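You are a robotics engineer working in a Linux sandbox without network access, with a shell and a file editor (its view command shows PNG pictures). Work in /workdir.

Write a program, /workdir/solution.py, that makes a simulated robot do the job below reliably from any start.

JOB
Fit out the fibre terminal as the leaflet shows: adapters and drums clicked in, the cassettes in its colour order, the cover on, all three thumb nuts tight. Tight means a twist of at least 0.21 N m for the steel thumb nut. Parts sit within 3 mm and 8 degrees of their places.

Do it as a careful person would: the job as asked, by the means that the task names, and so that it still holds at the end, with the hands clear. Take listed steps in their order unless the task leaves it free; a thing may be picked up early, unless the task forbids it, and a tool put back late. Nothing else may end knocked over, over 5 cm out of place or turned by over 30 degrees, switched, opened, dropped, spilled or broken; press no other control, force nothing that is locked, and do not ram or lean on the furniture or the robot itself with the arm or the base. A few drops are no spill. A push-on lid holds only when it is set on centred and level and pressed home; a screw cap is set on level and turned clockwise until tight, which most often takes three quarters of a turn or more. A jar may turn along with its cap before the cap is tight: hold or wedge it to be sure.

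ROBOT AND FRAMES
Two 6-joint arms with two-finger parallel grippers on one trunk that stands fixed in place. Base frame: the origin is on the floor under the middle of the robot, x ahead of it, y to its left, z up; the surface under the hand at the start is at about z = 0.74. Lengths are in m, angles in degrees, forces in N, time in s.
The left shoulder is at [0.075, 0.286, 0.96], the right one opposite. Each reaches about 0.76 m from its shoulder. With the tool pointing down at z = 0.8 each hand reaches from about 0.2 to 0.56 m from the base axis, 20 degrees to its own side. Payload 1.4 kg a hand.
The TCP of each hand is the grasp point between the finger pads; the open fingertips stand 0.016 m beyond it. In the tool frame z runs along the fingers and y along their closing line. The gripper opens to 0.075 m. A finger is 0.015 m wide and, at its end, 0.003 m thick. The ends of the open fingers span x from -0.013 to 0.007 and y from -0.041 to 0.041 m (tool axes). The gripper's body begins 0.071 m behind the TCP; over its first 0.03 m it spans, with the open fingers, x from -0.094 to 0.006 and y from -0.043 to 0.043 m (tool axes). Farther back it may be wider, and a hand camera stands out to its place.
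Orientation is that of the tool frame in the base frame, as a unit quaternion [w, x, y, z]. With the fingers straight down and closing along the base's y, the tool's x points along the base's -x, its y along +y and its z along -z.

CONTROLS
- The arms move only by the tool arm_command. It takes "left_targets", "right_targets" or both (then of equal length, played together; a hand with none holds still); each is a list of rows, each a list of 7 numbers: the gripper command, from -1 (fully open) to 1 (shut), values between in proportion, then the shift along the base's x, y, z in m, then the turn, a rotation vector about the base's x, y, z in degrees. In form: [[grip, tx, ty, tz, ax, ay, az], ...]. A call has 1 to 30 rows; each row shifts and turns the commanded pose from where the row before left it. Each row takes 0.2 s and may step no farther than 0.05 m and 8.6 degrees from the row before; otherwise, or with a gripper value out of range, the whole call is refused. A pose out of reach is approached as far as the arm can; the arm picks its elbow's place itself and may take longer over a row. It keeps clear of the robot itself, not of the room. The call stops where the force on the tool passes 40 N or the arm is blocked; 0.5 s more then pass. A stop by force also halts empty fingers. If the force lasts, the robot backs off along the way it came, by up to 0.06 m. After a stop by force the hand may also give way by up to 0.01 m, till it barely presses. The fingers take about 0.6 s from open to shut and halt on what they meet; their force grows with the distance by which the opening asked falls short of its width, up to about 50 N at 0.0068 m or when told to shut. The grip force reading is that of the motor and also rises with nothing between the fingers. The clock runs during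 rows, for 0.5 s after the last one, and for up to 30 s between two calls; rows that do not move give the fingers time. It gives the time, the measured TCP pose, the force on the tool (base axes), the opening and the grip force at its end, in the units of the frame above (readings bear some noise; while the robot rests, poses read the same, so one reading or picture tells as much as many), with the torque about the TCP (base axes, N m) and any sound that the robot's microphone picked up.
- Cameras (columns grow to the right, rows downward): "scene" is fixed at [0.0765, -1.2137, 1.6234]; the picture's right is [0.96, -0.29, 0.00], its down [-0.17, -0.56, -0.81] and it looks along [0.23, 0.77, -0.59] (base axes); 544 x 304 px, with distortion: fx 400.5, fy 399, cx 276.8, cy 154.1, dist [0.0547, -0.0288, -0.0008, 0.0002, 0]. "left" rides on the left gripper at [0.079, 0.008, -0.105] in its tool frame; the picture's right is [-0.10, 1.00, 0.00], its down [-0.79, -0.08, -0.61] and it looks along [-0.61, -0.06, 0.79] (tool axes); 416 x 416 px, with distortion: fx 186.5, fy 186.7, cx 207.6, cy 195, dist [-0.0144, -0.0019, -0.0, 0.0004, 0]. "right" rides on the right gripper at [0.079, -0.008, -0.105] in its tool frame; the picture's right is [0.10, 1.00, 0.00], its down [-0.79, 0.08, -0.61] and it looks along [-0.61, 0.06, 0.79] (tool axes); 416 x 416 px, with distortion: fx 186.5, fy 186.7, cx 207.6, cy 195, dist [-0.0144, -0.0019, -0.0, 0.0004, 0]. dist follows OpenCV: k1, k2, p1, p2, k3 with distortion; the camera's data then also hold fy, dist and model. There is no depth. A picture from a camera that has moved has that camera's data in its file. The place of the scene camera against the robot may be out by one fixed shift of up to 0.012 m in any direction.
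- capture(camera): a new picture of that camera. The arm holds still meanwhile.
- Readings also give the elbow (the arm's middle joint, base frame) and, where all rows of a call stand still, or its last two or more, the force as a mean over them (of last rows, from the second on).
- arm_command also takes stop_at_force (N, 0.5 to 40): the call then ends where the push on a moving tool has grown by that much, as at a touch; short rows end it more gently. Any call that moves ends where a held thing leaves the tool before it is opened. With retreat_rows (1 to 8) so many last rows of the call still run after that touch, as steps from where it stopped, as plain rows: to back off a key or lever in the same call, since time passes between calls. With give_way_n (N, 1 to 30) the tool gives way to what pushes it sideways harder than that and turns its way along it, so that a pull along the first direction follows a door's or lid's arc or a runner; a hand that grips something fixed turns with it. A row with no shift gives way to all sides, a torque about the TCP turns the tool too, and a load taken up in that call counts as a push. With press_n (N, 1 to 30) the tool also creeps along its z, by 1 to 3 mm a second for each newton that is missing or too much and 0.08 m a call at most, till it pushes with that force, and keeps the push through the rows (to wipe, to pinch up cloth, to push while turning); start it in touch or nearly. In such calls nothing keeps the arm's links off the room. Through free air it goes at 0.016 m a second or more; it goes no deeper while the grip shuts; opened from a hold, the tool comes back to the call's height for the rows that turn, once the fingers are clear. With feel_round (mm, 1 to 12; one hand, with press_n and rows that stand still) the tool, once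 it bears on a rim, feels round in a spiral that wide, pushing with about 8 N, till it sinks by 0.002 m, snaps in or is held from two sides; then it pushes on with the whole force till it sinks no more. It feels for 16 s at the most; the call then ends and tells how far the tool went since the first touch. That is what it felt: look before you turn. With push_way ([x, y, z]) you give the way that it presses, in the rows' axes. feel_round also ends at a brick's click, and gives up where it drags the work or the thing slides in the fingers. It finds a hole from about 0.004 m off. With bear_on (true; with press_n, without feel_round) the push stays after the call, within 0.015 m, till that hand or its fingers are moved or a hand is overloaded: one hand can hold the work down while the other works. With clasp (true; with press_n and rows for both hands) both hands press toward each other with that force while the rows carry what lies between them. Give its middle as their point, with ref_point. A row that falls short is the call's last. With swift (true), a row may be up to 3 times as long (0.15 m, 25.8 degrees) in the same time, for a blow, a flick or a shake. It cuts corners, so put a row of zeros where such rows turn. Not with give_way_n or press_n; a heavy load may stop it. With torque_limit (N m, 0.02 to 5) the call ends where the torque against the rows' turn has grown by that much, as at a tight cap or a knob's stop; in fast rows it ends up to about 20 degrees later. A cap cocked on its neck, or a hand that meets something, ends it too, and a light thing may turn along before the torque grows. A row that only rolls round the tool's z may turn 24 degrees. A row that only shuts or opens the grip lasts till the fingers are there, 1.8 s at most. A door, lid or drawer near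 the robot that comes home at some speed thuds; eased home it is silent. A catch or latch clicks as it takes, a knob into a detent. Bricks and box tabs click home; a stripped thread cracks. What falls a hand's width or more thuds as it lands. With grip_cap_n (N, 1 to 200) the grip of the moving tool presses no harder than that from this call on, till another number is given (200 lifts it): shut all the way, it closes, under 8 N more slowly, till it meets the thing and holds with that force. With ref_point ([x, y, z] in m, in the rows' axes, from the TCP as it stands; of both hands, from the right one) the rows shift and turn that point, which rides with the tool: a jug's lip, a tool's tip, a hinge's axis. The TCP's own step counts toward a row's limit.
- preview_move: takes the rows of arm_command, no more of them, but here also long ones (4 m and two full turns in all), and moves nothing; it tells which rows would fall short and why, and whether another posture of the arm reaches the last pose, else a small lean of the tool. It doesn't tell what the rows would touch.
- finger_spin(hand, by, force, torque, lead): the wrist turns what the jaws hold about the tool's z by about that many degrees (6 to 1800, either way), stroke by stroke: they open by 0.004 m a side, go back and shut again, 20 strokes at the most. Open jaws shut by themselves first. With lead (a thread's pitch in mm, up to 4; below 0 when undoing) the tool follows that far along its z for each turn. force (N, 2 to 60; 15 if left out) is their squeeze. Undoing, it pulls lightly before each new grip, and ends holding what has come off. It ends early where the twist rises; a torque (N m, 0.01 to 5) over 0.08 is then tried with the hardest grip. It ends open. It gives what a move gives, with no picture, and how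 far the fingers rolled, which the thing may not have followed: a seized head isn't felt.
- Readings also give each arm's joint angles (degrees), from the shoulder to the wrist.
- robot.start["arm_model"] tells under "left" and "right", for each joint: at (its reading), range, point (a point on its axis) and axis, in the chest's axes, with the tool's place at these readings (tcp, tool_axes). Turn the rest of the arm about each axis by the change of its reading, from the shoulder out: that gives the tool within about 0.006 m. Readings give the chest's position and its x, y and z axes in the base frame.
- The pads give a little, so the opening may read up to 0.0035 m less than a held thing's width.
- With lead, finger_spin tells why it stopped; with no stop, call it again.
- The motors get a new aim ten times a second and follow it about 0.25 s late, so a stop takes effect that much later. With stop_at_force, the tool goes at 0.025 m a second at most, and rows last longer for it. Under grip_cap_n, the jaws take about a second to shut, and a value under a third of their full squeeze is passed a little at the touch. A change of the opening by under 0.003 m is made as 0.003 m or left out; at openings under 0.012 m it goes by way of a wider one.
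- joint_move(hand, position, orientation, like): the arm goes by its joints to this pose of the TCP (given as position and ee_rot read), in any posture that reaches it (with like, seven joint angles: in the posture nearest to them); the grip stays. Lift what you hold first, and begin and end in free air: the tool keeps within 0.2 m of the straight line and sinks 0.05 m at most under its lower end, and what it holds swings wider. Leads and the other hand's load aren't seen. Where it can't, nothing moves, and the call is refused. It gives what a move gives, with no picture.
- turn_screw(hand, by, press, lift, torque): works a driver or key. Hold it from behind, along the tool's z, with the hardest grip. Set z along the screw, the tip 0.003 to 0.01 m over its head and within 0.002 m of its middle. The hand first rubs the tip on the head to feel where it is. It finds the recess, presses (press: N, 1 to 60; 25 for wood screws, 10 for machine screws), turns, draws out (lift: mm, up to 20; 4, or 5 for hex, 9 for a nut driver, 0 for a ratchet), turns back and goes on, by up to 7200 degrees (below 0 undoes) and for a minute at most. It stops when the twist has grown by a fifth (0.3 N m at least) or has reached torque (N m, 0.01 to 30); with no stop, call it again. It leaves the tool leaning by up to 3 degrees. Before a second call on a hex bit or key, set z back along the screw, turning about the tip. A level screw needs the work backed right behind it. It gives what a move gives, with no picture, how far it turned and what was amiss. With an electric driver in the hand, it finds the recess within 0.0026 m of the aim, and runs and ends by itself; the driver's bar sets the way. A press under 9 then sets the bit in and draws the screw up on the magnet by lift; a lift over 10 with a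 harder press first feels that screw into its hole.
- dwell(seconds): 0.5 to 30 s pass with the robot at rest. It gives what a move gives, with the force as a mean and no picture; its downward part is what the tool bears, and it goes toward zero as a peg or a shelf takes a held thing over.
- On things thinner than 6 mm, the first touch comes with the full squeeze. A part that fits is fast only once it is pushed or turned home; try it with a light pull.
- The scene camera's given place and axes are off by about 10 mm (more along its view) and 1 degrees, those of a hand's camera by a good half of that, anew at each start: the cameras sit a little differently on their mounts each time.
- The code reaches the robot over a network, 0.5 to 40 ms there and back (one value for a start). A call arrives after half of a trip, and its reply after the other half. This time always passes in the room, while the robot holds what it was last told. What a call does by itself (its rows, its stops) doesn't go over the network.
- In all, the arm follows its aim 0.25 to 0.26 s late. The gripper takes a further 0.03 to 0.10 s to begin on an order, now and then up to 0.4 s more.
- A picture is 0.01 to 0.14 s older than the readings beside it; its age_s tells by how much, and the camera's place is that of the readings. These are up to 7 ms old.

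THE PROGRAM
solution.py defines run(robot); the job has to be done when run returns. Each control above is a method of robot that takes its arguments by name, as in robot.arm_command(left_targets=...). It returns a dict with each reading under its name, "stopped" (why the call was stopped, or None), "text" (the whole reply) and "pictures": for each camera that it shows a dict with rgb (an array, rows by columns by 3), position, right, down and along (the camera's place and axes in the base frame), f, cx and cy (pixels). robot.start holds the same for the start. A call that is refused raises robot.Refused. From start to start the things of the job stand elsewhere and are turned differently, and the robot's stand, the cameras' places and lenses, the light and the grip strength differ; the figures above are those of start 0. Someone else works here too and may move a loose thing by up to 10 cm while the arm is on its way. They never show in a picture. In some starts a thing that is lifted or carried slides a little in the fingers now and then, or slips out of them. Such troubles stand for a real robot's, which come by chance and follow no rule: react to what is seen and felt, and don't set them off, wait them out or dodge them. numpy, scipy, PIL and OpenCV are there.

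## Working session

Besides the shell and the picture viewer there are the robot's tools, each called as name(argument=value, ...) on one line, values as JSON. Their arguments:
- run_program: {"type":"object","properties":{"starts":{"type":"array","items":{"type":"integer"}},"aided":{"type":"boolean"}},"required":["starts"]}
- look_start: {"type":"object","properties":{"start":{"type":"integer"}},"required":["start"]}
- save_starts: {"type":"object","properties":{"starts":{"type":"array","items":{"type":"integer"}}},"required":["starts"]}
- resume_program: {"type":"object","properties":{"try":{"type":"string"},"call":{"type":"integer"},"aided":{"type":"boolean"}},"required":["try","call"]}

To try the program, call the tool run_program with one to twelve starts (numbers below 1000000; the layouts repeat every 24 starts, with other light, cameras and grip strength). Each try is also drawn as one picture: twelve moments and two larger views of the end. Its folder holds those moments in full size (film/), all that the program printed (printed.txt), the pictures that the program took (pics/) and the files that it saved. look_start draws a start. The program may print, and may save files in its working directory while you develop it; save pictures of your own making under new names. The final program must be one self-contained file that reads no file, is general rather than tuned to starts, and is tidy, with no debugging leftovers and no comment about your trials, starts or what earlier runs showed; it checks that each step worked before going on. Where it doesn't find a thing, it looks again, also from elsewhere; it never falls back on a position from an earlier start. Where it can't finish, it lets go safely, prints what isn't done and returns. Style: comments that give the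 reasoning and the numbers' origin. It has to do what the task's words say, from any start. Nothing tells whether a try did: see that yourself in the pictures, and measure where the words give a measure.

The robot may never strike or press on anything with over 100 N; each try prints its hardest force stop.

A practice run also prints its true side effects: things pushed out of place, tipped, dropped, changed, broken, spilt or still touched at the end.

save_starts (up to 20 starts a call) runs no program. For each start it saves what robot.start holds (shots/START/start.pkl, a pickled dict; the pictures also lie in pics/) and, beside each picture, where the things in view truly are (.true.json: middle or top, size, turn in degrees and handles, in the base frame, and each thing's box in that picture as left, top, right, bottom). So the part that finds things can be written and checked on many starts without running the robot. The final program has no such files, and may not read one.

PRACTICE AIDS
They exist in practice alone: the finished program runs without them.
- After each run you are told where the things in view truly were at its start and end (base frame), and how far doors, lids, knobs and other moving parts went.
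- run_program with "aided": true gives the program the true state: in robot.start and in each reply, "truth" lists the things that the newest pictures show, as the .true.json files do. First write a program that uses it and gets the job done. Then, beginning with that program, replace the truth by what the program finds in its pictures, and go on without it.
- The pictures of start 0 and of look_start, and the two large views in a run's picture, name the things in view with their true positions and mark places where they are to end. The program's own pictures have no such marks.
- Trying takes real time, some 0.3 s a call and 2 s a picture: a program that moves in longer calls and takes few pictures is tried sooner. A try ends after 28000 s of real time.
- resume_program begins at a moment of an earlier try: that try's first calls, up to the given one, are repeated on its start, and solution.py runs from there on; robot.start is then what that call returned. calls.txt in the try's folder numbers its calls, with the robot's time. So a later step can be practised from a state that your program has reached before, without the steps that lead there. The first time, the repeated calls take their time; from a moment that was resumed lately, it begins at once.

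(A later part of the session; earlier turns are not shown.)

```bash
cd /workdir; cat src/g_hands.py
```

```text
# ---------------------------------------------------------------- handling

Grip = namedtuple("Grip", "cost arm hold heading blockers")
GAPE, RELEASE = 14, 9  # how much wider than a part the jaws open to take it, and to leave it
# The jaws fix a part but for a slide between the pads and a pitch about their closing line.
# Spreads in level axes at the pads: for fitting a picture, and of what is likely to be the case.
BETWEEN_PADS = np.array([8, 0.4, 8, 0.5 * DEG, 15 * DEG, 1 * DEG])
AS_TAKEN = np.array([2, 0.5, 1, 0.3 * DEG, 1.2 * DEG, 0.5 * DEG])
AS_BEFORE = np.array([0.3, 0.2, 0.5, 0.2 * DEG, 1 * DEG, 0.2 * DEG])
SLID = np.array([2, 0.5, 6, 0.3 * DEG, 12 * DEG, 0.5 * DEG])
SEATED = np.array([0.4, 0.4, 5, 2 * DEG, 2 * DEG, 1 * DEG])
TIGHT = 0.38  # N m: the 0.21 asked for, and a margin for the joints' friction
ASIDES = (0, 0, 1.5, -1.5, 3, -3)  # of one landing after another
OVER_POSTS = 86  # a part's underside at this height clears all of the open housing


def tool_for(grip, pose):
    return pose @ flat(0, 0, grip.heading) @ grip.hold.pose


def tip_height(tool):
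    return apply(tool, FINGERTIPS)[..., 2].min(-1)


class Handling(Bench):
    """The motions: take, put down, fit, press, screw, rake and slide."""

    def __init__(self, robot):
        super().__init__(robot)
        self.lost = None  # the part that has just gone missing
        self.housing_in_doubt = False
        self.taken_from = None  # where the part in hand lay
        self.engaged = None  # the seat that it has touched

    # ---- seeing what is at hand

    def refind(self, shot, thing, reach, least=SURE):
        """Take a loose part's pose from this picture. One that is not there is forgotten."""
        if thing.fallen:
            pose, sureness = self.sight_fallen(shot, thing, reach)
        else:
            pose, sureness = self.sight(shot, thing.kind, thing.pose, reach, self.screens(thing))
        DEV('refind', thing.kind.name, DEV.six(step_to(thing.pose, pose)), sureness)  #dbg
        if sureness < least:
            self.disbelieve(thing, "is not where it was")
        thing.pose = pose if sureness > SURE else thing.pose

    def disbelieve(self, thing, why, tumbled=False):
        self.mirages += [thing] * thing.kind.small
        self.lose(thing, why, tumbled)

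    def lose_sight(self, thing, tumbled=False):
        self.forget(thing)
        self.lost = thing
        if thing.kind.small and (tumbled or thing.fallen):
            self.tumbled.add(thing.kind)

    def lose(self, thing, why, tumbled=False):
        self.lose_sight(thing, tumbled)
        raise Trouble(f"the {thing.kind.name} {why}")

    def refind_neighbours(self, shot, thing):
        """Places from different pictures disagree by up to 15 mm, too much for the fingers' room."""
        for other in self.loose + [self.strip]:
            if other is not thing and not other.fallen and other.gap(thing.kind, thing.pose[None])[0] < 45:
                pose, sureness = self.sight(shot, other.kind, other.pose, 14, self.screens(other))
                if sureness > SURE and apart(pose, thing.pose) > 15:
                    other.pose = pose
        if self.housing.gap(thing.kind, thing.pose[None])[0] < 45:
            pose = self.sight_housing(shot, 15)
            self.set_housing(self.housing.pose if pose is None else levelled(pose))
        if thing.kind is NUT and not thing.fallen and STRIP.beyond(self.strip.pose, thing.pose[:3, 3]) < 3:
            self.disbelieve(thing, "is only a screw of the strip")

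    def check_grip(self, arm, shot):
        """Measure the held part, which may have slid in the fingers or out of them.
        False if the picture should show it and does not."""
        if arm.opening < arm.hold.width - 7:
            self.dropped(arm)
        kind, fresh = arm.thing.kind, arm.seen is None
        core = apply(arm.load, kind.corners / 2 + kind.height / 4 * UP)
        if arm.thing.fallen or (not fresh and shot.shows(core, self.screens()).sum() < 0.7 * shot.shows(core).sum()):
            return True
        pads = frame([0, 0, 8], pointing(0, arm.hold.tilt * DEG).T)
        part = inverse(pads) @ (arm.grip if fresh else arm.seen)
        spread = [step_to(part, nudged(np.eye(4), step) @ part) for step in np.diag(BETWEEN_PADS)]

        def search(xs, zs, pitches):
            x, z, pitch = mesh(xs, zs, np.multiply(pitches, DEG))
            poses = shot.tool @ pads @ frame(np.c_[x, 0 * x, z], rot(1, pitch)) @ part
            pose, share = shot.search(kind.shape, poses, spread, tries=2)
            change = step_to(np.eye(4), inverse(shot.tool @ pads) @ pose @ inverse(part))
            return share - 0.006 * np.linalg.norm(change[:3]) - 0.002 * abs(change[4]) / DEG, change, pose

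        near = search(span(4, 0.7) if fresh else [0], [0], [0])
        far = search(span(12, 1), span(10, 2), span(6, 1.5) if kind is COVER else span(24, 4))
        merit, change, pose = far if far[0] > near[0] + 0.05 else near
        DEV.fit(shot, kind.name, pose, merit, 'grip')  #dbg
        if merit > 0.35:
            step = self.believed(change, kind, (inverse(pads) @ arm.mount)[:3, 3], AS_TAKEN if fresh else AS_BEFORE)
            DEV('grip', kind.name, arm.opening, DEV.six(change), near[0], far[0], '=>', DEV.six(step))  #dbg
            move = nudged(pads, step) @ inverse(pads)
            arm.grip, arm.seen = move @ arm.grip, inverse(shot.tool) @ pose if fresh else move @ arm.seen
        else:  #dbg
            DEV('grip unseen', kind.name, arm.opening, near[0], far[0])  #dbg
        arm.thing.pose = arm.load
        return merit > 0.35

    @staticmethod
    def believed(change, kind, sight, usual):
        """The likeliest true step behind one that a picture shows: a usual one or, once in twenty, a slide.

        A picture places a part to 0.5 mm across the line of sight; its distance and tilt
        it judges by the outline, and so the worse the smaller the part is.
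        """
        noise = np.diag(np.repeat([0.5, 45 * DEG / kind.radius], 3) ** 2)
        noise[:3, :3] += np.outer(sight, sight) / (sight @ sight) * (0.5 + 70 / kind.radius) ** 2
        options = []
        for spread, odds in ((usual, 1), (SLID, 0.05)):
            total = noise + np.diag(spread ** 2)
            pull = np.linalg.solve(total, change)
            options.append((change @ pull + np.linalg.slogdet(total)[1] - 2 * np.log(odds), spread ** 2 * pull))
        return min(options, key=lambda option: option[0])[1]

    def dropped(self, arm):
        thing = arm.thing
        thing.pose, arm.thing, arm.weight = arm.load, None, 0.0
        self.lose(thing, "has left the fingers", tumbled=True)

    def check_housing(self, shot, reach, others=()):
        """Take the housing's pose as this arm sees it, so that the arm's own errors drop out."""
        pose = self.sight_housing(shot, reach, others)
        if pose is None:
            self.housing_in_doubt = True
            raise Trouble("the housing is not where it was")
        self.set_housing(pose)

    def observe(self, arm, reach):
        """Measure the held part and the housing in one picture."""
        shot = self.look(arm)
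        if not self.check_grip(arm, shot):
            raise Trouble(f"the {arm.thing.kind.name} does not sit well in the fingers")
        self.check_housing(shot, reach, [(arm.thing.kind.shape, arm.load)])
        DEV.truly(self, arm)  #dbg

    # ---- taking and putting down

    def take(self, thing, grip):
        arm, hold, kind = grip.arm, grip.hold, thing.kind
        opening = min(hold.width + GAPE, WIDEST)
        near = kind.height - hold.tip + 5
        self.travel(arm, raised(tool_for(grip, thing.pose), near + 40), opening)
        for reach in (24, 6):
            shot, before = self.look(arm), thing.pose
            self.refind(shot, thing, reach)
            if reach > 6:
                self.refind_neighbours(shot, thing)
            elif hold.tilt > 35:  # in so flat a view, 2 mm of height look like 10 of distance
                thing.pose = before
            # A round part, or one turned by half a turn, may come back with another heading.
            grip = grip._replace(heading=grip.heading + self.same_heading(kind, before, thing.pose))
            tool = tool_for(grip, thing.pose)
            if arm.leeway(tool) < -4 or self.clearance(arm, tool[None], opening, self.obstacles(), thing)[0] < -2:
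                raise Trouble(f"the {kind.name} cannot be taken as planned")
            arm.settle(raised(tool, near), (1.5, 1.5, 2.5), 3)
        # The fingertips feel for the table, or the cover's top, which pictures place less well.
        ground = thing.pose[2, 3] + LID if kind is COVER else FLOOR * thing.aboard
        sunk, error = raised(tool, ground - tip_height(tool)), 0
        if tip_height(tool) < ground + 25 and self.clearance(arm, sunk[None], opening, self.obstacles(thing))[0] > -1:
            arm.touch(raised(sunk, -1))
            error = np.clip(tip_height(arm.tool) - ground + 0.5, -7, 7)
        if tool[2, 3] - sunk[2, 3] > 0.5:
            arm.settle(raised(tool, error), (2, 2, 1), 3)
        part = raised(thing.pose @ flat(0, 0, grip.heading), error)
        self.grasp(arm, thing, hold, part)
        DEV('took', kind.name, 'error', error, arm.opening, DEV.six(step_to(inverse(hold.pose), arm.grip)))  #dbg
        self.lift(arm)
        if not self.check_grip(arm, self.look(arm)):
            raise Trouble(f"the {kind.name} does not sit well in the fingers")

    def lift(self, arm):
        """Raise a part by 35 mm. The soft arm trails by up to 10, at full stretch by 20;
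        with the housing in tow by 25, and by more on something fixed."""
        start = arm.goal
        with contextlib.suppress(Stopped):
            arm.line(raised(start, 35))
        DEV('lifted', arm.thing.kind.name, arm.tool[2, 3] - start[2, 3])  #dbg
        near = self.housing.gap(arm.thing.kind, self.taken_from[None])[0] < 12
        if arm.tool[2, 3] - start[2, 3] < (17 if near else 8):
            thing, self.housing_in_doubt = arm.thing, True
            arm.touch(start, 0)
            self.let_go(arm)
            self.disbelieve(thing, "does not come free")

    @staticmethod
    def same_heading(kind, before, after):
        turn = yaw_of(before) - yaw_of(after)
        return turn if kind.round else np.pi * np.round(turn / np.pi)

    def grasp(self, arm, thing, hold, part):
        """Shut the jaws on a part at this pose. They centre it and turn it square to them."""
        arm.jaws(SHUT, grip_cap_n=200)
        if abs(arm.opening - hold.width + 1) > hold.slack:
            arm.jaws(hold.width + GAPE)
            arm.line(raised(arm.goal, 40))
            self.disbelieve(thing, "was not gripped properly", tumbled=True)
        ideal = inverse(hold.pose)
        free = [0, 1, 1, 1, 0, 0] if hold.turn else [1, 0, 1, 0, 1, 0]
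        arm.grip = nudged(ideal, step_to(ideal, inverse(arm.tool) @ part) * free)
        if thing.fallen:
            hold.release.width, arm.grip = arm.opening + 1, inverse(hold.release.pose)
        arm.thing, arm.hold, arm.seen, thing.held, thing.aboard = thing, hold.release, None, True, False
        arm.weight = 3.0 * (thing.kind is COVER)  # the other parts weigh next to nothing
        self.taken_from, self.engaged = levelled(part), None

    def let_go(self, arm, seat=None):
        """Open, on the table or on a seat, and rise clear of the part."""
        thing, arm.weight = arm.thing, 0.0
        thing.pose, thing.held, arm.thing = levelled(arm.load), False, None
        if seat:
            self.assign(seat, thing)
        arm.jaws(arm.hold.width + (RELEASE if seat else GAPE))
        arm.line(raised(arm.goal, max(thing.kind.height - arm.hold.tip, 0) + 35))

    def put(self, arm, pose):
        """Stand the held part on the table."""
        thing = arm.thing
        self.travel(arm, raised(pose @ inverse(arm.grip), 45))
        self.check_grip(arm, self.look(arm))
        tool = pose @ inverse(arm.grip)
        arm.settle(raised(tool, 12), (3, 3, 3), 2)
        arm.touch(raised(tool, -2), 2)
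        self.let_go(arm)
        if thing.fallen:
            return self.lose_sight(thing)
        self.refind(self.look(arm), thing, 12)

    # ---- fitting

    def place_of(self, seat, heading):
        return self.housing.pose @ seat.pose @ flat(0, 0, heading)

    def over(self, seat, grip, height=0.0):
        """The tool pose that has the held part so high over its seat."""
        return raised(self.place_of(seat, grip.heading) @ inverse(grip.arm.grip), height)

    def offset(self, seat, grip):
        return step_to(self.place_of(seat, grip.heading), grip.arm.load)

    def bring(self, seat, grip):
        """Carry the held part to above the housing, and check that it can go down from there."""
        arm, high = grip.arm, max(OVER_POSTS - seat.pose[2, 3], seat.depth + 22)
        self.travel(arm, self.over(seat, grip, high))
        self.observe(arm, 15)
        tool = self.over(seat, grip)
        room = self.clearance(arm, tool[None], arm.hold.width + RELEASE, self.obstacles(), lean=0.02)[0]
        if arm.leeway(tool) < 0 or room < -2.5:
            DEV('cannot', arm.leeway(tool), room)  #dbg
            raise Trouble(f"the {seat.name} cannot be fitted as it is held")
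        arm.settle(self.over(seat, grip, high - 8), (2, 2, 3), 2)

    def land(self, seat, grip, aside=0.0):
        """Measure again from just above the guides, and set the part on them, so far aside
        along the tool's x, which pictures judge least well."""
        def tool(height):
            return self.over(seat, grip, seat.depth + height) @ frame([aside, 0, 0])

        grip.arm.settle(tool(6), tries=2)
        self.observe(grip.arm, 5)
        grip.arm.settle(tool(5), tries=2)
        self.engaged = seat
        grip.arm.touch(tool(-3), 2 if seat.kind is NUT else 3)
        DEV('landed', DEV.six(self.offset(seat, grip)), 'depth', seat.depth)  #dbg

    def fit(self, seat, grip):
        """Bring the held part to its seat, ease it into the guides, and press it home."""
        arm = grip.arm

        def height():
            return self.offset(seat, grip)[2]

        self.bring(seat, grip)
        for i, aside in enumerate(ASIDES):
            # Pictures misjudge heights by up to 3 mm, so a part that stays a little high is given credit.
            entered = max(seat.depth - 5.5, 2.5) + 0.7 * min(i, 2)
            self.land(seat, grip, aside)
            for force, sense in ((1.5, 1), (2.2, -1), (2.9, 1)):
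                if height() > entered:
                    tool = self.over(seat, grip, min(height(), seat.depth) - 3) @ frame([aside, 0, 0])
                    self.wiggle(arm, tool, force, sense)
                    DEV('wiggled', DEV.six(self.offset(seat, grip)))  #dbg
            if height() <= entered:
                # So far down, a part is either in its guides or 9 mm or more beside them.
                self.observe(arm, 2.5)
                DEV('inside', DEV.six(self.offset(seat, grip)))  #dbg
                if height() <= entered + 1.5 and np.hypot(*self.offset(seat, grip)[:2]) < 6.5:
                    break
        else:
            raise Trouble(f"the {seat.name} does not enter its guides")
        # The guides now tell the part's place better than any picture.
        middle = apply(self.place_of(seat, grip.heading), height() * UP)
        arm.grip = inverse(arm.tool) @ frame(middle, arm.load[:3, :3])
        arm.touch(self.over(seat, grip))
        if height() > 3.5 and seat.push:
            self.wiggle(arm, self.over(seat, grip, -4), 2.5, 1)
        clicked = self.press(arm, self.over(seat, grip), seat.push)
        self.let_go(arm, seat)
        self.inspect(arm, seat)
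        seat.fast = seat.fast and clicked

    def wiggle(self, arm, tool, force, sense):
        """Push down with 3 N while a sideways force goes round twice and the part turns a
        little to and fro. This overcomes friction, and the guides' bevels do the rest."""
        centre = frame((tool @ arm.grip)[:3, 3])
        aims = []
        for i, way in enumerate(np.tile(circle(6)[::sense], (2, 1))):
            turn = 0 if arm.thing.kind.round else np.sin(i * np.pi / 2) * min(1.5 * DEG, 1.5 / arm.thing.kind.radius)
            aims.append(arm.aim_for(centre @ flat(0, 0, turn) @ inverse(centre) @ tool, force * way - 3 * UP))
        arm.goal = tool
        arm.play(aims + [arm.aim_for(tool, -3 * UP)])

    def press(self, arm, tool, push):
        """Press with the given force or, without one, harder and harder till it clicks."""
        arm.heard, arm.goal = "", tool
        try:
            for force in [push] if push else (15, 21, 26, 30, 34, 37):
                arm.line(tool, force, stride=12)
                DEV('push', force, (arm.tool - tool)[:3, 3], arm.force, arm.heard)  #dbg
                if "snap" in arm.heard:
                    break
            arm.line(tool, 1.5, stride=25)
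        except Trouble as trouble:
            DEV('press stopped', trouble, arm.heard)  #dbg
            if arm.thing and arm.opening < arm.hold.width - 7:
                self.dropped(arm)
        return bool(push) or "snap" in arm.heard

    def on_seat(self, shot, seat):
        """How far off its seat a picture shows a part, and the share of its edges that agree."""
        thing = seat.thing
        others = self.screens(thing) + [(HOUSING.shape, self.housing.pose)]
        heights = np.arange(-1, seat.depth + 2)[:, None]
        pose, share = shot.search(seat.kind.shape, raised(thing.pose, heights), SEATED, others)
        DEV.fit(shot, seat.kind.name, pose, share, 'seated')  #dbg
        return step_to(thing.pose, pose), share

    def seen_seated(self, shot, seat, reach):
        """The share of a seated part's edges that a picture shows, and its height; None if the housing does not show."""
        pose = self.sight_housing(shot, reach)
        if pose is not None:
            self.set_housing(pose)
            miss, share = self.on_seat(shot, seat)
            DEV('INSPECT', seat.name, DEV.six(miss), share)  #dbg
            self.set_housing(levelled(pose))
            return share, miss[2]

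    def inspect(self, arm, seat):
        """Check that a part sits on its seat, if need be from two more sides; it is fast if it is also right down.

        Seated parts show over 0.6 of their edges, tipped ones under 0.45.
        """
        seat.fast, seen = False, None
        for turn in (None, 50, -50):
            shot = self.look(arm) if turn is None else self.look_at(arm, seat.thing.pose[:3, 3], 190, turn)
            seen = self.seen_seated(shot, seat, 7.5 if turn is None else 15) or seen
            if seen and seen[0] > 0.53:
                seat.fast = seen[1] < 2.5
                return
        if seen is None:
            self.housing_in_doubt = True
            raise Trouble("the housing is not where it was")
        self.lose(seat.thing, "is not on its seat", tumbled=True)

    def poke(self, seat, arm, tool):
        """Press a part home with the shut fingertips; tool is in the axes of the housing."""
        self.travel(arm, raised(self.housing.pose @ tool, OVER_POSTS - tip_height(tool)), 30)
        self.check_housing(self.look(arm), 15)
        arm.settle(raised(self.housing.pose @ tool, 25), (2, 2, 3), 2)
        self.check_housing(self.look(arm), 5)
        arm.settle(raised(self.housing.pose @ tool, 10), opening=SHUT)
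        arm.touch(self.housing.pose @ tool)
        clicked = self.press(arm, self.housing.pose @ tool, seat.push)
        arm.line(raised(arm.goal, 40), opening=60)
        self.inspect(arm, seat)
        return clicked

    # ---- thumb nuts

    def stroke(self, seat, grip):
        """The headings about the grip's own that are in reach and clear, in clockwise order."""
        headings = grip.heading - span(105, 7.5) * DEG
        tools = self.place_of(seat, headings) @ grip.hold.pose
        room = self.clearance(grip.arm, tools, grip.hold.width + GAPE, self.obstacles(seat.thing))
        bad = (grip.arm.access(tools) < 6) | (room < -0.5)
        middle = len(headings) // 2
        bad[middle - 3:middle + 4] = False
        runs = np.cumsum(bad)
        DEV('stroke', headings[(runs == runs[middle]) & ~bad][[0, -1]] / DEG, grip.heading / DEG, grip.hold.tilt)  #dbg
        return headings[(runs == runs[middle]) & ~bad]

    def twirl(self, seat, arm, headings, pose, down=0.0, **options):
        """Turn the whole hand about the stud; pose is the tool's on the seat, at heading zero."""
        tools = self.place_of(seat, headings) @ pose
        arm.goal = tools[-1]
        arm.play([arm.aim_for(tool, -down * UP) for tool in tools], **options)

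    def start_thread(self, seat, grip):
        """Set the held nut on its stud and turn it till a light pull no longer lifts it off."""
        arm, headings = grip.arm, self.stroke(seat, grip)[-16:]
        first, last = grip._replace(heading=headings[0]), grip._replace(heading=headings[-1])
        self.bring(seat, first)
        for aside in ASIDES:
            self.land(seat, first, aside)
            pose = frame([0, 0, seat.depth - 3]) @ inverse(arm.grip) @ frame([aside, 0, 0])
            self.wiggle(arm, self.place_of(seat, headings[0]) @ pose, 1.2, 1)
            self.twirl(seat, arm, headings, pose, 3)
            DEV('turned', DEV.six(self.offset(seat, last)))  #dbg
            # Asking for 14 mm more pulls with 4 N at most, which is less than the housing weighs.
            arm.line(self.over(seat, last, seat.depth + 14))
            self.observe(arm, 5)
            DEV('pulled', DEV.six(self.offset(seat, last)), arm.force, arm.wrench[:3])  #dbg
            if self.offset(seat, last)[2] < seat.depth + 3:
                break
            self.twirl(seat, arm, headings[::-1], raised(pose, 17))
        else:
            raise Trouble(f"the {seat.name} does not take its thread")
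        arm.touch(self.over(seat, last, seat.depth - 2), 0)
        self.let_go(arm, seat)
        seat.turns = THREAD

    def screw(self, seat, grip):
        """Run a nut down, and tighten it.

        On the way down the jaws squeeze so lightly that they slip when the nut arrives.
        """
        arm, hold = grip.arm, grip.hold
        headings, pose, wide = self.stroke(seat, grip), raised(hold.pose, 2), hold.width + 12

        def surround(heading):
            self.travel(arm, raised(self.place_of(seat, heading) @ pose, 40), wide)
            self.follow_nut(self.look(arm), seat, 15)
            arm.settle(self.place_of(seat, heading) @ pose, (1.5, 1.5, 2), 3)

        def turn(headings, squeeze, torque, down=0.0):
            """Whether the twist grew by so much (N m) on the way."""
            arm.jaws(SHUT, grip_cap_n=squeeze)
            if abs(arm.opening - hold.width + 1) > 5:
                arm.jaws(wide)
                self.lose(seat.thing, "is not between the jaws", tumbled=True)
            try:
                if down:
                    arm.line(arm.goal, down, stride=12)
                self.twirl(seat, arm, headings, pose, down, torque_limit=torque)
                if down:
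                    arm.line(arm.goal, stride=12)
            except Stopped as stop:
                DEV('turn stopped', stop, yaw_of(inverse(self.place_of(seat, headings[0]) @ pose) @ arm.tool) / DEG)  #dbg
                return "torque" in str(stop)
            finally:
                DEV('turn', squeeze, arm.opening, arm.moment[2], arm.wrench[[0, 1, 2, 5]])  #dbg
                arm.jaws(wide)
            return False

        surround(headings[0])
        for _ in range(int(seat.turns * 2 * np.pi / np.ptp(headings)) + 1):
            turn(headings, 8, 0.15)
            seat.turns = max(seat.turns - np.ptp(headings) / (2 * np.pi), 0.5)
            if not arm.in_step:
                break
            self.twirl(seat, arm, headings[::-1], pose)
            self.follow_nut(self.look(arm), seat, 5)
            if apart(arm.tool, self.place_of(seat, headings[0]) @ pose) > 3.5:
                arm.settle(self.place_of(seat, headings[0]) @ pose, (1.5, 1.5, 2), 3)
        # One degree a row, or the late stop would add much to the twist. The push keeps
        # the housing from turning along.
        start = grip.heading + 15 * DEG
        surround(start)
        tight = turn(start - np.arange(30) * 1.0 * DEG, 200, TIGHT, 14)
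        DEV.nut(self, seat, grip, surround, turn, start, tight)  #dbg
        arm.line(raised(arm.goal, 35))
        self.inspect(arm, seat)
        # Pictures judge a nut's height to 3 mm only, so one that has twice been tight is taken to be down.
        seat.tries += tight
        seat.fast = tight and (seat.fast or seat.tries > 1)

    def follow_nut(self, shot, seat, reach):
        """The housing may creep under the strokes. Where too little of it shows, it
        will do that the nut is still seen on its place."""
        pose = self.sight_housing(shot, reach)
        if pose is not None:
            self.set_housing(pose)
            DEV('height', DEV.six(self.on_seat(shot, seat)[0])[2])  #dbg
        elif self.on_seat(shot, seat)[1] < 0.5:
            self.housing_in_doubt = True
            raise Trouble("the housing is not where it was")

    # ---- sliding things on the table

    def rake(self, thing, arm, tool, shift):
        """Press the shut fingertips on a part, and draw it along by so much."""
        self.travel(arm, raised(tool, 45), 50)
        point = apply(inverse(thing.pose), apply(tool, TIP[:3, 3]))
        shot, before = self.look(arm), thing.pose
        self.refind(shot, thing, 24, 0.35 if thing.kind is COVER else SURE)  # from aside it hardly shows
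        self.refind_neighbours(shot, thing)
        after = thing.pose @ flat(0, 0, self.same_heading(thing.kind, before, thing.pose))
        tool = moved(tool, apply(after, point) - apply(before, point))
        if self.clearance(arm, raised(tool, 4)[None], SHUT, self.obstacles(thing))[0] < -2:
            raise Trouble(f"the {thing.kind.name} cannot be drawn as planned")
        arm.settle(raised(tool, 14), (2, 2, 3), 3, opening=SHUT)
        down = 7 if thing.kind is COVER else 3
        arm.touch(raised(tool, -1), down)
        length = np.linalg.norm(shift)
        tools = [moved(tool, shift * share - UP) for share in np.linspace(0, 1, int(length / 8) + 2)]
        with contextlib.suppress(Stopped):  # part of the way is a gain too
            # The table rubs with about half the load.
            arm.play([arm.aim_for(pose, down * (0.5 * shift / length - UP)) for pose in tools])
        DEV('raked', thing.kind.name, shift, DEV.six(step_to(tools[-1], arm.tool)))  #dbg
        thing.pose, arm.goal = moved(thing.pose, (arm.tool - tool)[:3, 3] * [1, 1, 0]), arm.tool
        self.lose_sight(thing, tumbled=thing.kind.tall)
        arm.line(raised(arm.goal, 45))

    def slide(self, grip, path):
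        """Take the housing by a wall and slide it through these poses."""
        arm = grip.arm
        self.travel(arm, raised(tool_for(grip, self.housing.pose), OVER_POSTS - 16), grip.hold.width + 20)
        for reach, height in ((15, 26), (5, 0)):
            self.check_housing(self.look(arm), reach)
            if apart(self.housing.pose, path[0]) > 20:
                raise Trouble("the housing has moved")
            arm.settle(raised(tool_for(grip, self.housing.pose), height), (2, 2, 2), 3)
        held, height = inverse(self.housing.pose) @ arm.tool, arm.tool[2, 3]
        try:
            arm.jaws(SHUT, grip_cap_n=200)
            held = inverse(self.housing.pose) @ arm.tool
            if arm.opening < grip.hold.width + 4:
                self.tow(arm, held, path)
        finally:  # however that ended, the pull is eased off and the jaws open before the hand rises
            self.set_housing(levelled(arm.tool @ inverse(held)))
            arm.goal, self.housing_in_doubt = arm.tool, True
            arm.line(raised(arm.goal, min(height - arm.goal[2, 3], 0)))
            arm.jaws(grip.hold.width + 20)
            arm.line(raised(arm.goal, OVER_POSTS - 16))
        self.check_housing(self.look(arm), 25)
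        self.set_housing(levelled(self.housing.pose))
        self.housing_in_doubt = False

    def tow(self, arm, held, path):
        """The housing trails the soft arm by up to 25 mm, and by more only if it has caught.
        At the end, the aim is set beyond by what is still missing."""
        for stage in (path[i:i + 4] for i in range(0, len(path) - 1, 3)):
            now = self.drag(arm, held, stage)
            DEV('towed', misplaced(now, stage[-1]))  #dbg
            if misplaced(now, stage[-1]) > 38:
                raise Trouble("the housing has caught on something")
        goal = path[-1]
        for _ in range(2):
            DEV('slid', DEV.xyw(path[0]), DEV.xyw(path[-1]), DEV.xyw(now), arm.opening, arm.wrench)  #dbg
            further = goal @ inverse(now) @ path[-1]
            if 6 < misplaced(now, path[-1]) < 30 and arm.leeway(further @ held) > -5:
                now, goal = self.drag(arm, held, [goal, further]), further

    def drag(self, arm, held, path):
        """Go through these poses of the housing, and tell where it has got to.
        Friction at its four corners, 4.5 N in all, is in part made up for in advance."""
        feet, aims = HOUSING.corners[::2], []
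        for a, b in zip(path, path[1:]):
            ways = apply(b, feet) - apply(a, feet)
            forces = 2.5 / 4 * ways / (np.linalg.norm(ways, axis=1, keepdims=True) + 1)
            for pose in (between(a, b, share) for share in (1 / 3, 2 / 3, 1)):
                tool = raised(pose, self.housing.pose[2, 3]) @ held
                twist = np.cross(apply(pose, feet) - tool[:3, 3], forces)[:, 2].sum()
                aims.append(arm.aim_for(tool, forces.sum(0), twist))
        arm.play(aims)
        return levelled(arm.tool @ inverse(held))
```

```bash
cd /workdir; cat src/h_plan.py | head -330
```

```text
# ---------------------------------------------------------------- planning
#
# Ways to do a thing are compared by cost. One unit is about what ten degrees of
# tilt, 10 mm less leeway or 1.5 mm less room add to the risk.

STAGING, CLEARING = 5.0, 6.0  # costs of putting a part down on the way, and of moving another aside
SPARE = 7  # leeway that fitting needs: the two arms see a place up to so many mm apart


def effort(arm, hold, tools, spare=0.0):
    """Cost of these tool poses for the arm alone; infinite with less than spare leeway."""
    leeway = arm.access(tools) - spare
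    cost = abs(hold.tilt - 8) / 10 + 1.5 * hold.rough + np.maximum(20 - leeway, 0) / 10
    return np.where(leeway > 0, cost, np.inf)


def crowding(room):
    return np.where(room > 0, 0.7 * np.maximum(4 - room, 0), np.inf)


def over_stroke(costs):
    """A nut needs strokes of 60 degrees about a heading, and is sooner done with 120."""
    def worst(steps):
        return np.max([np.roll(costs, i, -1) for i in range(-steps, steps + 1)], 0)

    return np.minimum(worst(2) + 1.5, worst(4))


def pinches(thing, mount):
    """Holds on a fallen part, each with a cost. All have the jaws nearly square to two of its faces.

    The part is let go at another tilt, which turns it towards upright; from there it has
    to right itself, or be taken again. The less it leans and the less it falls, the better;
    well beyond a right angle it only falls back on its head.
    """
    kind, R = thing.kind, thing.lie[:3, :3]
    body = (kind.skin[0] - kind.middle) @ R.T
    centre = apply(thing.lie, kind.middle)[2]
    floor = FLOOR * thing.aboard - thing.pose[2, 3]
    tilts = np.arange(-63, 50, 7)
    turns = pointing(0, tilts * DEG)
    tips = (FINGERTIPS @ turns.transpose(0, 2, 1))[..., 2].min(1)
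    hand = hand_points(WIDEST, mount)
    hand = hand[hand[:, 2] < 0]
    least = tips - ((hand @ turns.transpose(0, 2, 1))[..., 2] - 4 - 0.04 * np.linalg.norm(hand - TIP[:3, 3], axis=1)).min(1)
    for heading in range(0, 360, 10):
        across = rot(2, heading * DEG)[:, 1]
        faces = abs(across @ R)
        skew = np.arccos(min(max(np.hypot(*faces[:2]), faces[2]) if kind.round else faces.max(), 1)) / DEG
        width = np.ptp(body @ across) + 1
        if skew > 22 or width > 64:
            continue
        for tilt, depth in itertools.product((-24, -12, 0, 12, 24, 36, 46), (7, 1)):
            hold = Hold(width, max(centre - depth, floor + 0.5), tilt, [heading])
            hold.slack = np.clip(width - 6, 4, 11)
            part = inverse(hold.poses[0]) @ thing.lie
            lean = np.arccos(np.clip(turns[:, 2] @ part[:3, 2], -1, 1)) / DEG
            hang = np.maximum(tips - (apply(part, kind.skin[0]) @ turns[:, 2].T).min(0), 0)
            costs = lean / 12 + 5 * (lean > 106) + np.maximum(least - hang, 0) / 12 + abs(tilts - 8) / 40
            i = costs.argmin()
            hold.release = Hold(width, max(least[i], hang[i]) + 2, tilts[i], kind.holds[0].headings / DEG)
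            yield hold, costs[i] + skew / 8 + (depth < 5)


class Job(Handling):
    """Decides, again after every action, what brings the leaflet's next step nearer."""

    def __init__(self, robot):
        super().__init__(robot)
        self.steps = leaflet_steps()
        self.fitters = {}  # kinds that only these arms can get hold of
        self.errand = None  # a part that the housing has made way for, and the housing as it stood
        self.refusal = robot.Refused
        self.leniency = defaultdict(int)  # degrees of tilt beyond a kind's steepest, where nothing else helps
        self.misfits = defaultdict(int)  # failed fittings by seat, arm and hold, where the housing now stands
        self.searches = 0
        self.unrest, self.chance = 0, np.random.default_rng(0)

    def varied(self, costs):
        """After setbacks the costs get a random share, so that the same attempt is not repeated."""
        return costs + 0.8 * min(self.unrest, 4) * self.chance.random(np.shape(costs))

    def open_steps(self):
        steps = [[seat for seat in step if not seat.fast] for step in self.steps]
        return [step for step in steps if step]

    # ---- grips

    def rated(self, arm, tools, opening, costs, own=None, ignored=()):
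        """These costs with those of the hand's surroundings, and the loose things in its way."""
        costs, good, blockers = costs.copy(), np.flatnonzero(np.isfinite(costs)), defaultdict(list)
        movable = [thing for thing in self.loose if thing is not own and thing not in ignored]
        room = self.clearance(arm, tools[good], opening, self.obstacles(*movable, *ignored), own)
        good, room = good[room > 0], room[room > 0]
        costs[np.setdiff1d(np.arange(len(costs)), good)] = np.inf
        for thing in movable:
            if len(good) and apart(tools[good], thing.pose).min() < thing.kind.radius + 150:
                free = self.clearance(arm, tools[good], opening, [thing], own)
                room = np.where(free > 0, np.minimum(room, free), room)
                for i in good[free <= 0]:
                    blockers[i].append(thing)
                    costs[i] += CLEARING
        costs[good] += crowding(room)
        return costs, blockers

    def grips(self, holds, pose, gape, own=None, spare=0.0, strokes=False, ignored=()):
        """The best grip for each arm and hold on a part at this pose, the cheapest first."""
        found = []
        for arm, hold in itertools.product(self.arms, holds):
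            tools = pose @ hold.poses
            costs = effort(arm, hold, tools, spare)
            costs, blockers = self.rated(arm, tools, min(hold.width + gape, WIDEST), costs, own, ignored)
            costs = over_stroke(costs) if strokes else costs
            costs = self.varied(costs + abs(backward(arm.shoulder, tools)[0][:, 5]) / (120 * DEG))
            i = costs.argmin()
            if np.isfinite(costs[i]):
                found.append(Grip(costs[i], arm, hold, hold.headings[i], blockers[i]))
        return sorted(found, key=lambda grip: grip.cost)

    def picks(self, thing):
        if not thing.fallen:
            return self.grips(thing.kind.holds, thing.pose, GAPE, thing)
        costs = dict(pinches(thing, self.arms[0].mount))
        picks = [grip._replace(cost=grip.cost / 2 + costs[grip.hold]) for grip in self.grips(costs, thing.pose, GAPE, thing)]
        return sorted(picks, key=lambda grip: grip.cost)[:4]

    def fitting_holds(self, kind):
        return [hold for hold in kind.holds if not hold.rough and hold.tilt <= kind.steepest + self.leniency[kind]]

    def fits(self, seat):
        fits = self.grips(self.fitting_holds(seat.kind), self.place_of(seat, 0), RELEASE,
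                          spare=SPARE, strokes=seat.kind is NUT, ignored=[seat.thing])
        tried = [(fit, self.misfits[seat, fit.arm, fit.hold]) for fit in fits]
        return sorted((fit._replace(cost=fit.cost + 2.5 * n) for fit, n in tried if n < 3), key=lambda fit: fit.cost)

    # ---- moving parts about

    def free_spots(self, thing, keep_clear=()):
        """Poses on the table with room for a part, and a cost for being tight or far."""
        kind = thing.kind
        yaws = [0] if kind.round else np.arange(0, 180, 22.5) * DEG
        spots = flat(*mesh(np.arange(self.table[0][0] + 30, 640, 25), span(620, 25), yaws))
        spots = spots[self.on_table(kind, spots) > (-20 if kind is COVER else 15)]
        for old in thing.former + [thing.pose] * (not thing.held):
            spots = spots[(apart(spots, old) > 30) | (abs(wrapped(yaw_of(spots) - yaw_of(old), np.pi)) * (not kind.round) > 15 * DEG)]
        room = np.full(len(spots), 80.0)
        for other in self.obstacles(thing) + list(keep_clear):
            room = np.minimum(room, other.gap(kind, spots))
            spots, room = spots[room > 14], room[room > 14]
        return spots, self.varied(np.maximum(45 - room, 0) / 12 + apart(spots, thing.pose) / 400)

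    def best_spot(self, thing, picks, fits, keep_clear=()):
        """The cheapest (cost, pick, pose) to put a part down so that one of the fits can follow, or
        at least so that their arm can fetch it. Without fits, either arm should be able to."""
        spots, base = self.free_spots(thing, keep_clear)
        own = [fit.arm for fit in fits] or self.arms
        nexts = [(fit.arm, fit.hold, fit.cost) for fit in fits]
        nexts += [(arm, hold, 2 * STAGING * bool(fits)) for arm in set(own) for hold in thing.kind.holds[1:len(TILTS)]]
        efforts, checked = {}, {}

        def hoped(arm, hold):
            if (arm, hold) not in efforts:
                efforts[arm, hold] = effort(arm, hold, spots[:, None] @ hold.poses, spare=8)
            return efforts[arm, hold].min(1)

        def actual(arm, hold, i):
            if (arm, hold, i) not in checked:
                tools, opening = spots[i] @ hold.poses, hold.width + GAPE + 4
                costs, blockers = self.rated(arm, tools, opening, efforts[arm, hold][i], thing, [thing])
                costs[list(blockers)] = np.inf
                checked[arm, hold, i] = costs.min(), hold.headings[costs.argmin()]
            return checked[arm, hold, i]

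        # Reach alone gives a least cost for all at once; the room for the hand is checked from the best on.
        firsts = np.array([pick.cost + base + hoped(pick.arm, pick.hold.release) for pick in picks])
        seconds = np.array([extra + hoped(arm, hold) for arm, hold, extra in nexts])
        best = (np.inf, None, None)
        for _ in range(600 if len(spots) else 0):
            totals = firsts.min(0) + seconds.min(0)
            i = totals.argmin()
            if totals[i] >= best[0] - 0.3:
                break
            a, b = firsts[:, i].argmin(), seconds[:, i].argmin()
            cost, heading = actual(picks[a].arm, picks[a].hold.release, i)
            firsts[a, i] = picks[a].cost + base[i] + cost
            seconds[b, i] = nexts[b][2] + actual(*nexts[b][:2], i)[0]
            if firsts[a, i] + seconds[b, i] < best[0]:
                best = (firsts[a, i] + seconds[b, i], picks[a], spots[i] @ flat(0, 0, heading))
        return best

    def best_rake(self, thing):
        """The cheapest (cost, arm, tool, shift, blockers) to draw a part towards an arm."""
        kind, options = thing.kind, []
        # A tall part rolls over rather than slides, so it is only raked when it is far off.
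        far = min(apart(thing.pose, frame(arm.shoulder)) for arm in self.arms) > 560
        for arm in self.arms if far or not kind.tall else ():
            home = (arm.shoulder - thing.pose[:3, 3]) * [1, 1, 0]
            heading, distance = np.arctan2(-home[1], -home[0]), np.linalg.norm(home)
            points = apply(thing.pose, kind.handles)
            point = points[np.argmax(points @ home)]
            yaw, tilt, roll = mesh(heading + span(20, 20) * DEG, np.arange(10, 59, 8) * DEG, span(84, 28) * DEG)
            tools = frame(R=pointing(yaw, tilt, roll)) @ inverse(TIP)
            tools = moved(tools, point - np.outer(tip_height(tools), UP))
            for turn, length in itertools.product(span(60, 20) * DEG, (45, 90, 135)):
                shift = rot(2, turn) @ home * length / distance
                gain = min(distance - np.linalg.norm(home - shift), distance - 480)
                swept = self.trail(thing, point, shift)
                hit = [t for t in self.obstacles(thing) if t.gap(kind, swept).min() < min(8, t.gap(kind, swept[:1])[0] - 2)]
                edge = self.on_table(kind, swept)
                if gain < 15 or not set(hit) <= set(self.loose) or edge.min() < min(10, edge[0] - 4):
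                    continue
                leeway = np.minimum(arm.leeway(tools), arm.leeway(moved(tools, shift)))
                costs = np.where(leeway > 0, tilt / DEG / 15 + np.maximum(15 - leeway, 0) / 8, np.inf)
                costs[np.argsort(costs)[12:]] = np.inf
                blockers = defaultdict(list)
                for share in (0, 0.5, 1):
                    costs, more = self.rated(arm, raised(moved(tools, share * shift), 4), SHUT, costs, ignored=[thing])
                    for i, things in more.items():
                        blockers[i] += things
                i = costs.argmin()
                cost = costs[i] + CLEARING * len(hit) + max(40 - edge[-1], 0) / 10 - gain / 25
                options.append((self.varied(cost), arm, tools[i], shift, hit + blockers[i]))
        return min(options, key=lambda option: option[0], default=(np.inf,) * 5)

    @staticmethod
    def trail(thing, point, shift):
        """Poses of a part that is drawn by a point: it trails behind like a cart."""
        poses, count = [thing.pose], int(np.linalg.norm(shift) / 9)
        for _ in range(count):
            lever = (point - poses[-1][:3, 3]) * [1, 1, 0]
            turn = np.cross(lever, shift / count)[2] / (lever @ lever + 0.6 * thing.kind.radius ** 2)
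            poses.append(frame(point + shift / count) @ flat(0, 0, turn) @ frame(-point) @ poses[-1])
            point = point + shift / count
        return np.array(poses)

    def transfer(self, thing, fits=(), keep_clear=(), waiting=()):
        """One action towards having the part at a better place. Those waiting for that
        are not moved for it in turn."""
        waiting = {thing, *waiting}
        picks = [pick for pick in self.picks(thing) if not waiting & set(pick.blockers)]
        cost, pick, spot = self.best_spot(thing, picks, fits, keep_clear) if picks else (np.inf, None, None)
        if pick and not pick.blockers:
            DEV('PLAN stage', thing.kind.name, pick.arm.name, pick.hold.tilt, DEV.xyw(thing.pose), '->', DEV.xyw(spot), cost)  #dbg
            thing.former.append(thing.pose)
            self.errand = self.errand if self.errand and self.errand[0].kind is not thing.kind else None
            self.take(thing, pick)
            return self.put(pick.arm, spot)
        if picks and not pick and fits and not {pick.arm for pick in picks} & {fit.arm for fit in fits}:
            # There is no room to pass it over, so the housing comes to an arm that can take it.
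            self.fitters[thing.kind] = {pick.arm for pick in picks}
            return self.relocate()
        if thing.aboard:  # the housing is brought to where a capsule could be fitted at that place
            thing.former.append(thing.pose)
            if len(thing.former) > 2:
                self.disbelieve(thing, "cannot be got hold of")
            x, y, _ = (inverse(self.housing.pose) @ thing.pose)[:3, 3]
            return self.relocate(steps=[[Seat("fallen part", CAPSULE, x, y, RIM, RIM)]])
        cost, arm, tool, shift, blockers = self.best_rake(thing)
        if np.isfinite(cost) and not blockers and (thing.fallen or thing.pose[2, 3] < 2):
            DEV('PLAN rake', thing.kind.name, arm.name, DEV.xyw(thing.pose), shift, DEV.xyw(tool)[4], cost)  #dbg
            return self.rake(thing, arm, tool, shift)
        blockers = pick.blockers if pick else [t for t in blockers if t not in waiting] if np.isfinite(cost) else []
        if blockers:
            way = [Thing(thing.kind, moved(thing.pose, share * (0 if pick else shift))) for share in (0, 0.5, 1)]
            return self.transfer(blockers[0], (), [*keep_clear, *way], waiting)
        home = (min(SHOULDERS.values(), key=lambda s: abs(s[1] - thing.pose[1, 3])) - thing.pose[:3, 3]) * [1, 1, 0]
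        way = [Thing(thing.kind, moved(thing.pose, home * length / np.linalg.norm(home))) for length in (0, 60, 120, 180)]
        if min(t.gap(HOUSING, self.housing.pose[None])[0] for t in way) > 70:
            self.disbelieve(thing, "is out of reach")
        self.errand = (thing, Thing(HOUSING, self.housing.pose))
        self.relocate(away_from=way)

    # ---- moving the housing

    def seat_costs(self, seat, poses):
        """Cost of fitting a seat with the housing at each pose, with leeway to spare."""
        seats = list(itertools.chain(*self.steps))
        seats = seats[:seats.index(seat)] if seat in seats else []
        around_it = [Thing(HOUSING, np.eye(4))] + [Thing(other.kind, other.pose) for other in seats]
        best = np.full(len(poses), np.inf)
        for arm, hold in itertools.product(self.fitters.get(seat.kind, self.arms), self.fitting_holds(seat.kind)):
            tools = seat.pose @ hold.poses
            crowded = crowding(self.clearance(arm, tools, hold.width + RELEASE, around_it) - 0.3)
            # A part on the other arm's side has to be passed over, which for the cover takes much room.
            if all(t.pose[1, 3] * arm.side < -130 for t in self.loose if t.kind is seat.kind):
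                crowded += STAGING * (3 if seat.kind is COVER else 0.7)
            near = np.flatnonzero(apart(poses @ seat.pose, frame(arm.shoulder)) < 540 + 3.5 * hold.tilt)
            for part in np.array_split(near, len(near) // 500 + 1):
                costs = np.full((len(part), len(tools)), np.inf)
                usable = np.isfinite(crowded)
                costs[:, usable] = effort(arm, hold, poses[part, None] @ tools[usable], 2 * SPARE) + crowded[usable]
                best[part] = np.minimum(best[part], (over_stroke(costs) if seat.kind is NUT else costs).min(1))
        return best

    def housing_paths(self):
        """Cheapest ways (mm) to slide the housing to the poses of a grid about its own."""
        x, y, yaw = *self.housing.pose[:2, 3], yaw_of(self.housing.pose)
        xs, ys, yaws = x + span(200, 16), y + span(340, 20), yaw + np.arange(36) * 10 * DEG
        poses = flat(*np.meshgrid(xs, ys, yaws, indexing="ij"))
        toll = np.where(self.on_table(HOUSING, poses) > -15, 1.0, np.inf)
        for thing in self.fixtures + self.loose:
            now = thing.gap(HOUSING, self.housing.pose[None])[0]
            # The footprint repeats after half a turn.
            room = np.stack([thing.gap(HOUSING, row[:, :18].reshape(-1, 4, 4)).reshape(-1, 18) for row in poses])
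            room = np.tile(room, 2)
            fixed = thing in self.fixtures
            price = np.inf if fixed else 25 if thing.kind is COVER else 6  # of moving it out of the way
            risk = np.maximum(30 - room, 0) / 30 + fixed * (np.maximum(20 - room, 0) / 4) ** 2
            toll += np.where(room < min(8 if fixed else 18, now - 1), price, risk)
        index = np.arange(toll.size).reshape(toll.shape)
        padded = np.pad(np.pad(index, ((1, 1), (1, 1), (0, 0)), "edge"), ((0, 0), (0, 0), (1, 1)), "wrap")
        links = []
        for i, j, k in itertools.product(range(3), repeat=3):
            to = padded[i:i + len(xs), j:j + len(ys), k:k + len(yaws)]
            cost = (1 + np.linalg.norm(np.multiply([i - 1, j - 1, k - 1], [16, 20, 26]))) * toll.ravel()[to]
            good = np.isfinite(cost + toll) & (to != index)
            links.append(np.c_[cost[good], index[good], to[good]])
        cost, a, b = np.vstack(links).T
        start = index[len(xs) // 2, len(ys) // 2, 0]
        lengths, before = csgraph.dijkstra(csr_matrix((cost, (a, b)), (toll.size,) * 2), indices=start, return_predecessors=True)
        return poses.reshape(-1, 4, 4), lengths, before

    def choose_place(self, poses, lengths, away_from, steps):
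        """The pose for the housing that serves the most of the steps to come, soonest."""
        nodes = np.argsort(lengths)[:np.isfinite(lengths).sum()]
        nodes = np.r_[nodes[:6000], nodes[6000::5]]
        if away_from:
            room = np.min([thing.gap(HOUSING, poses[nodes]) for thing in away_from], 0)
```

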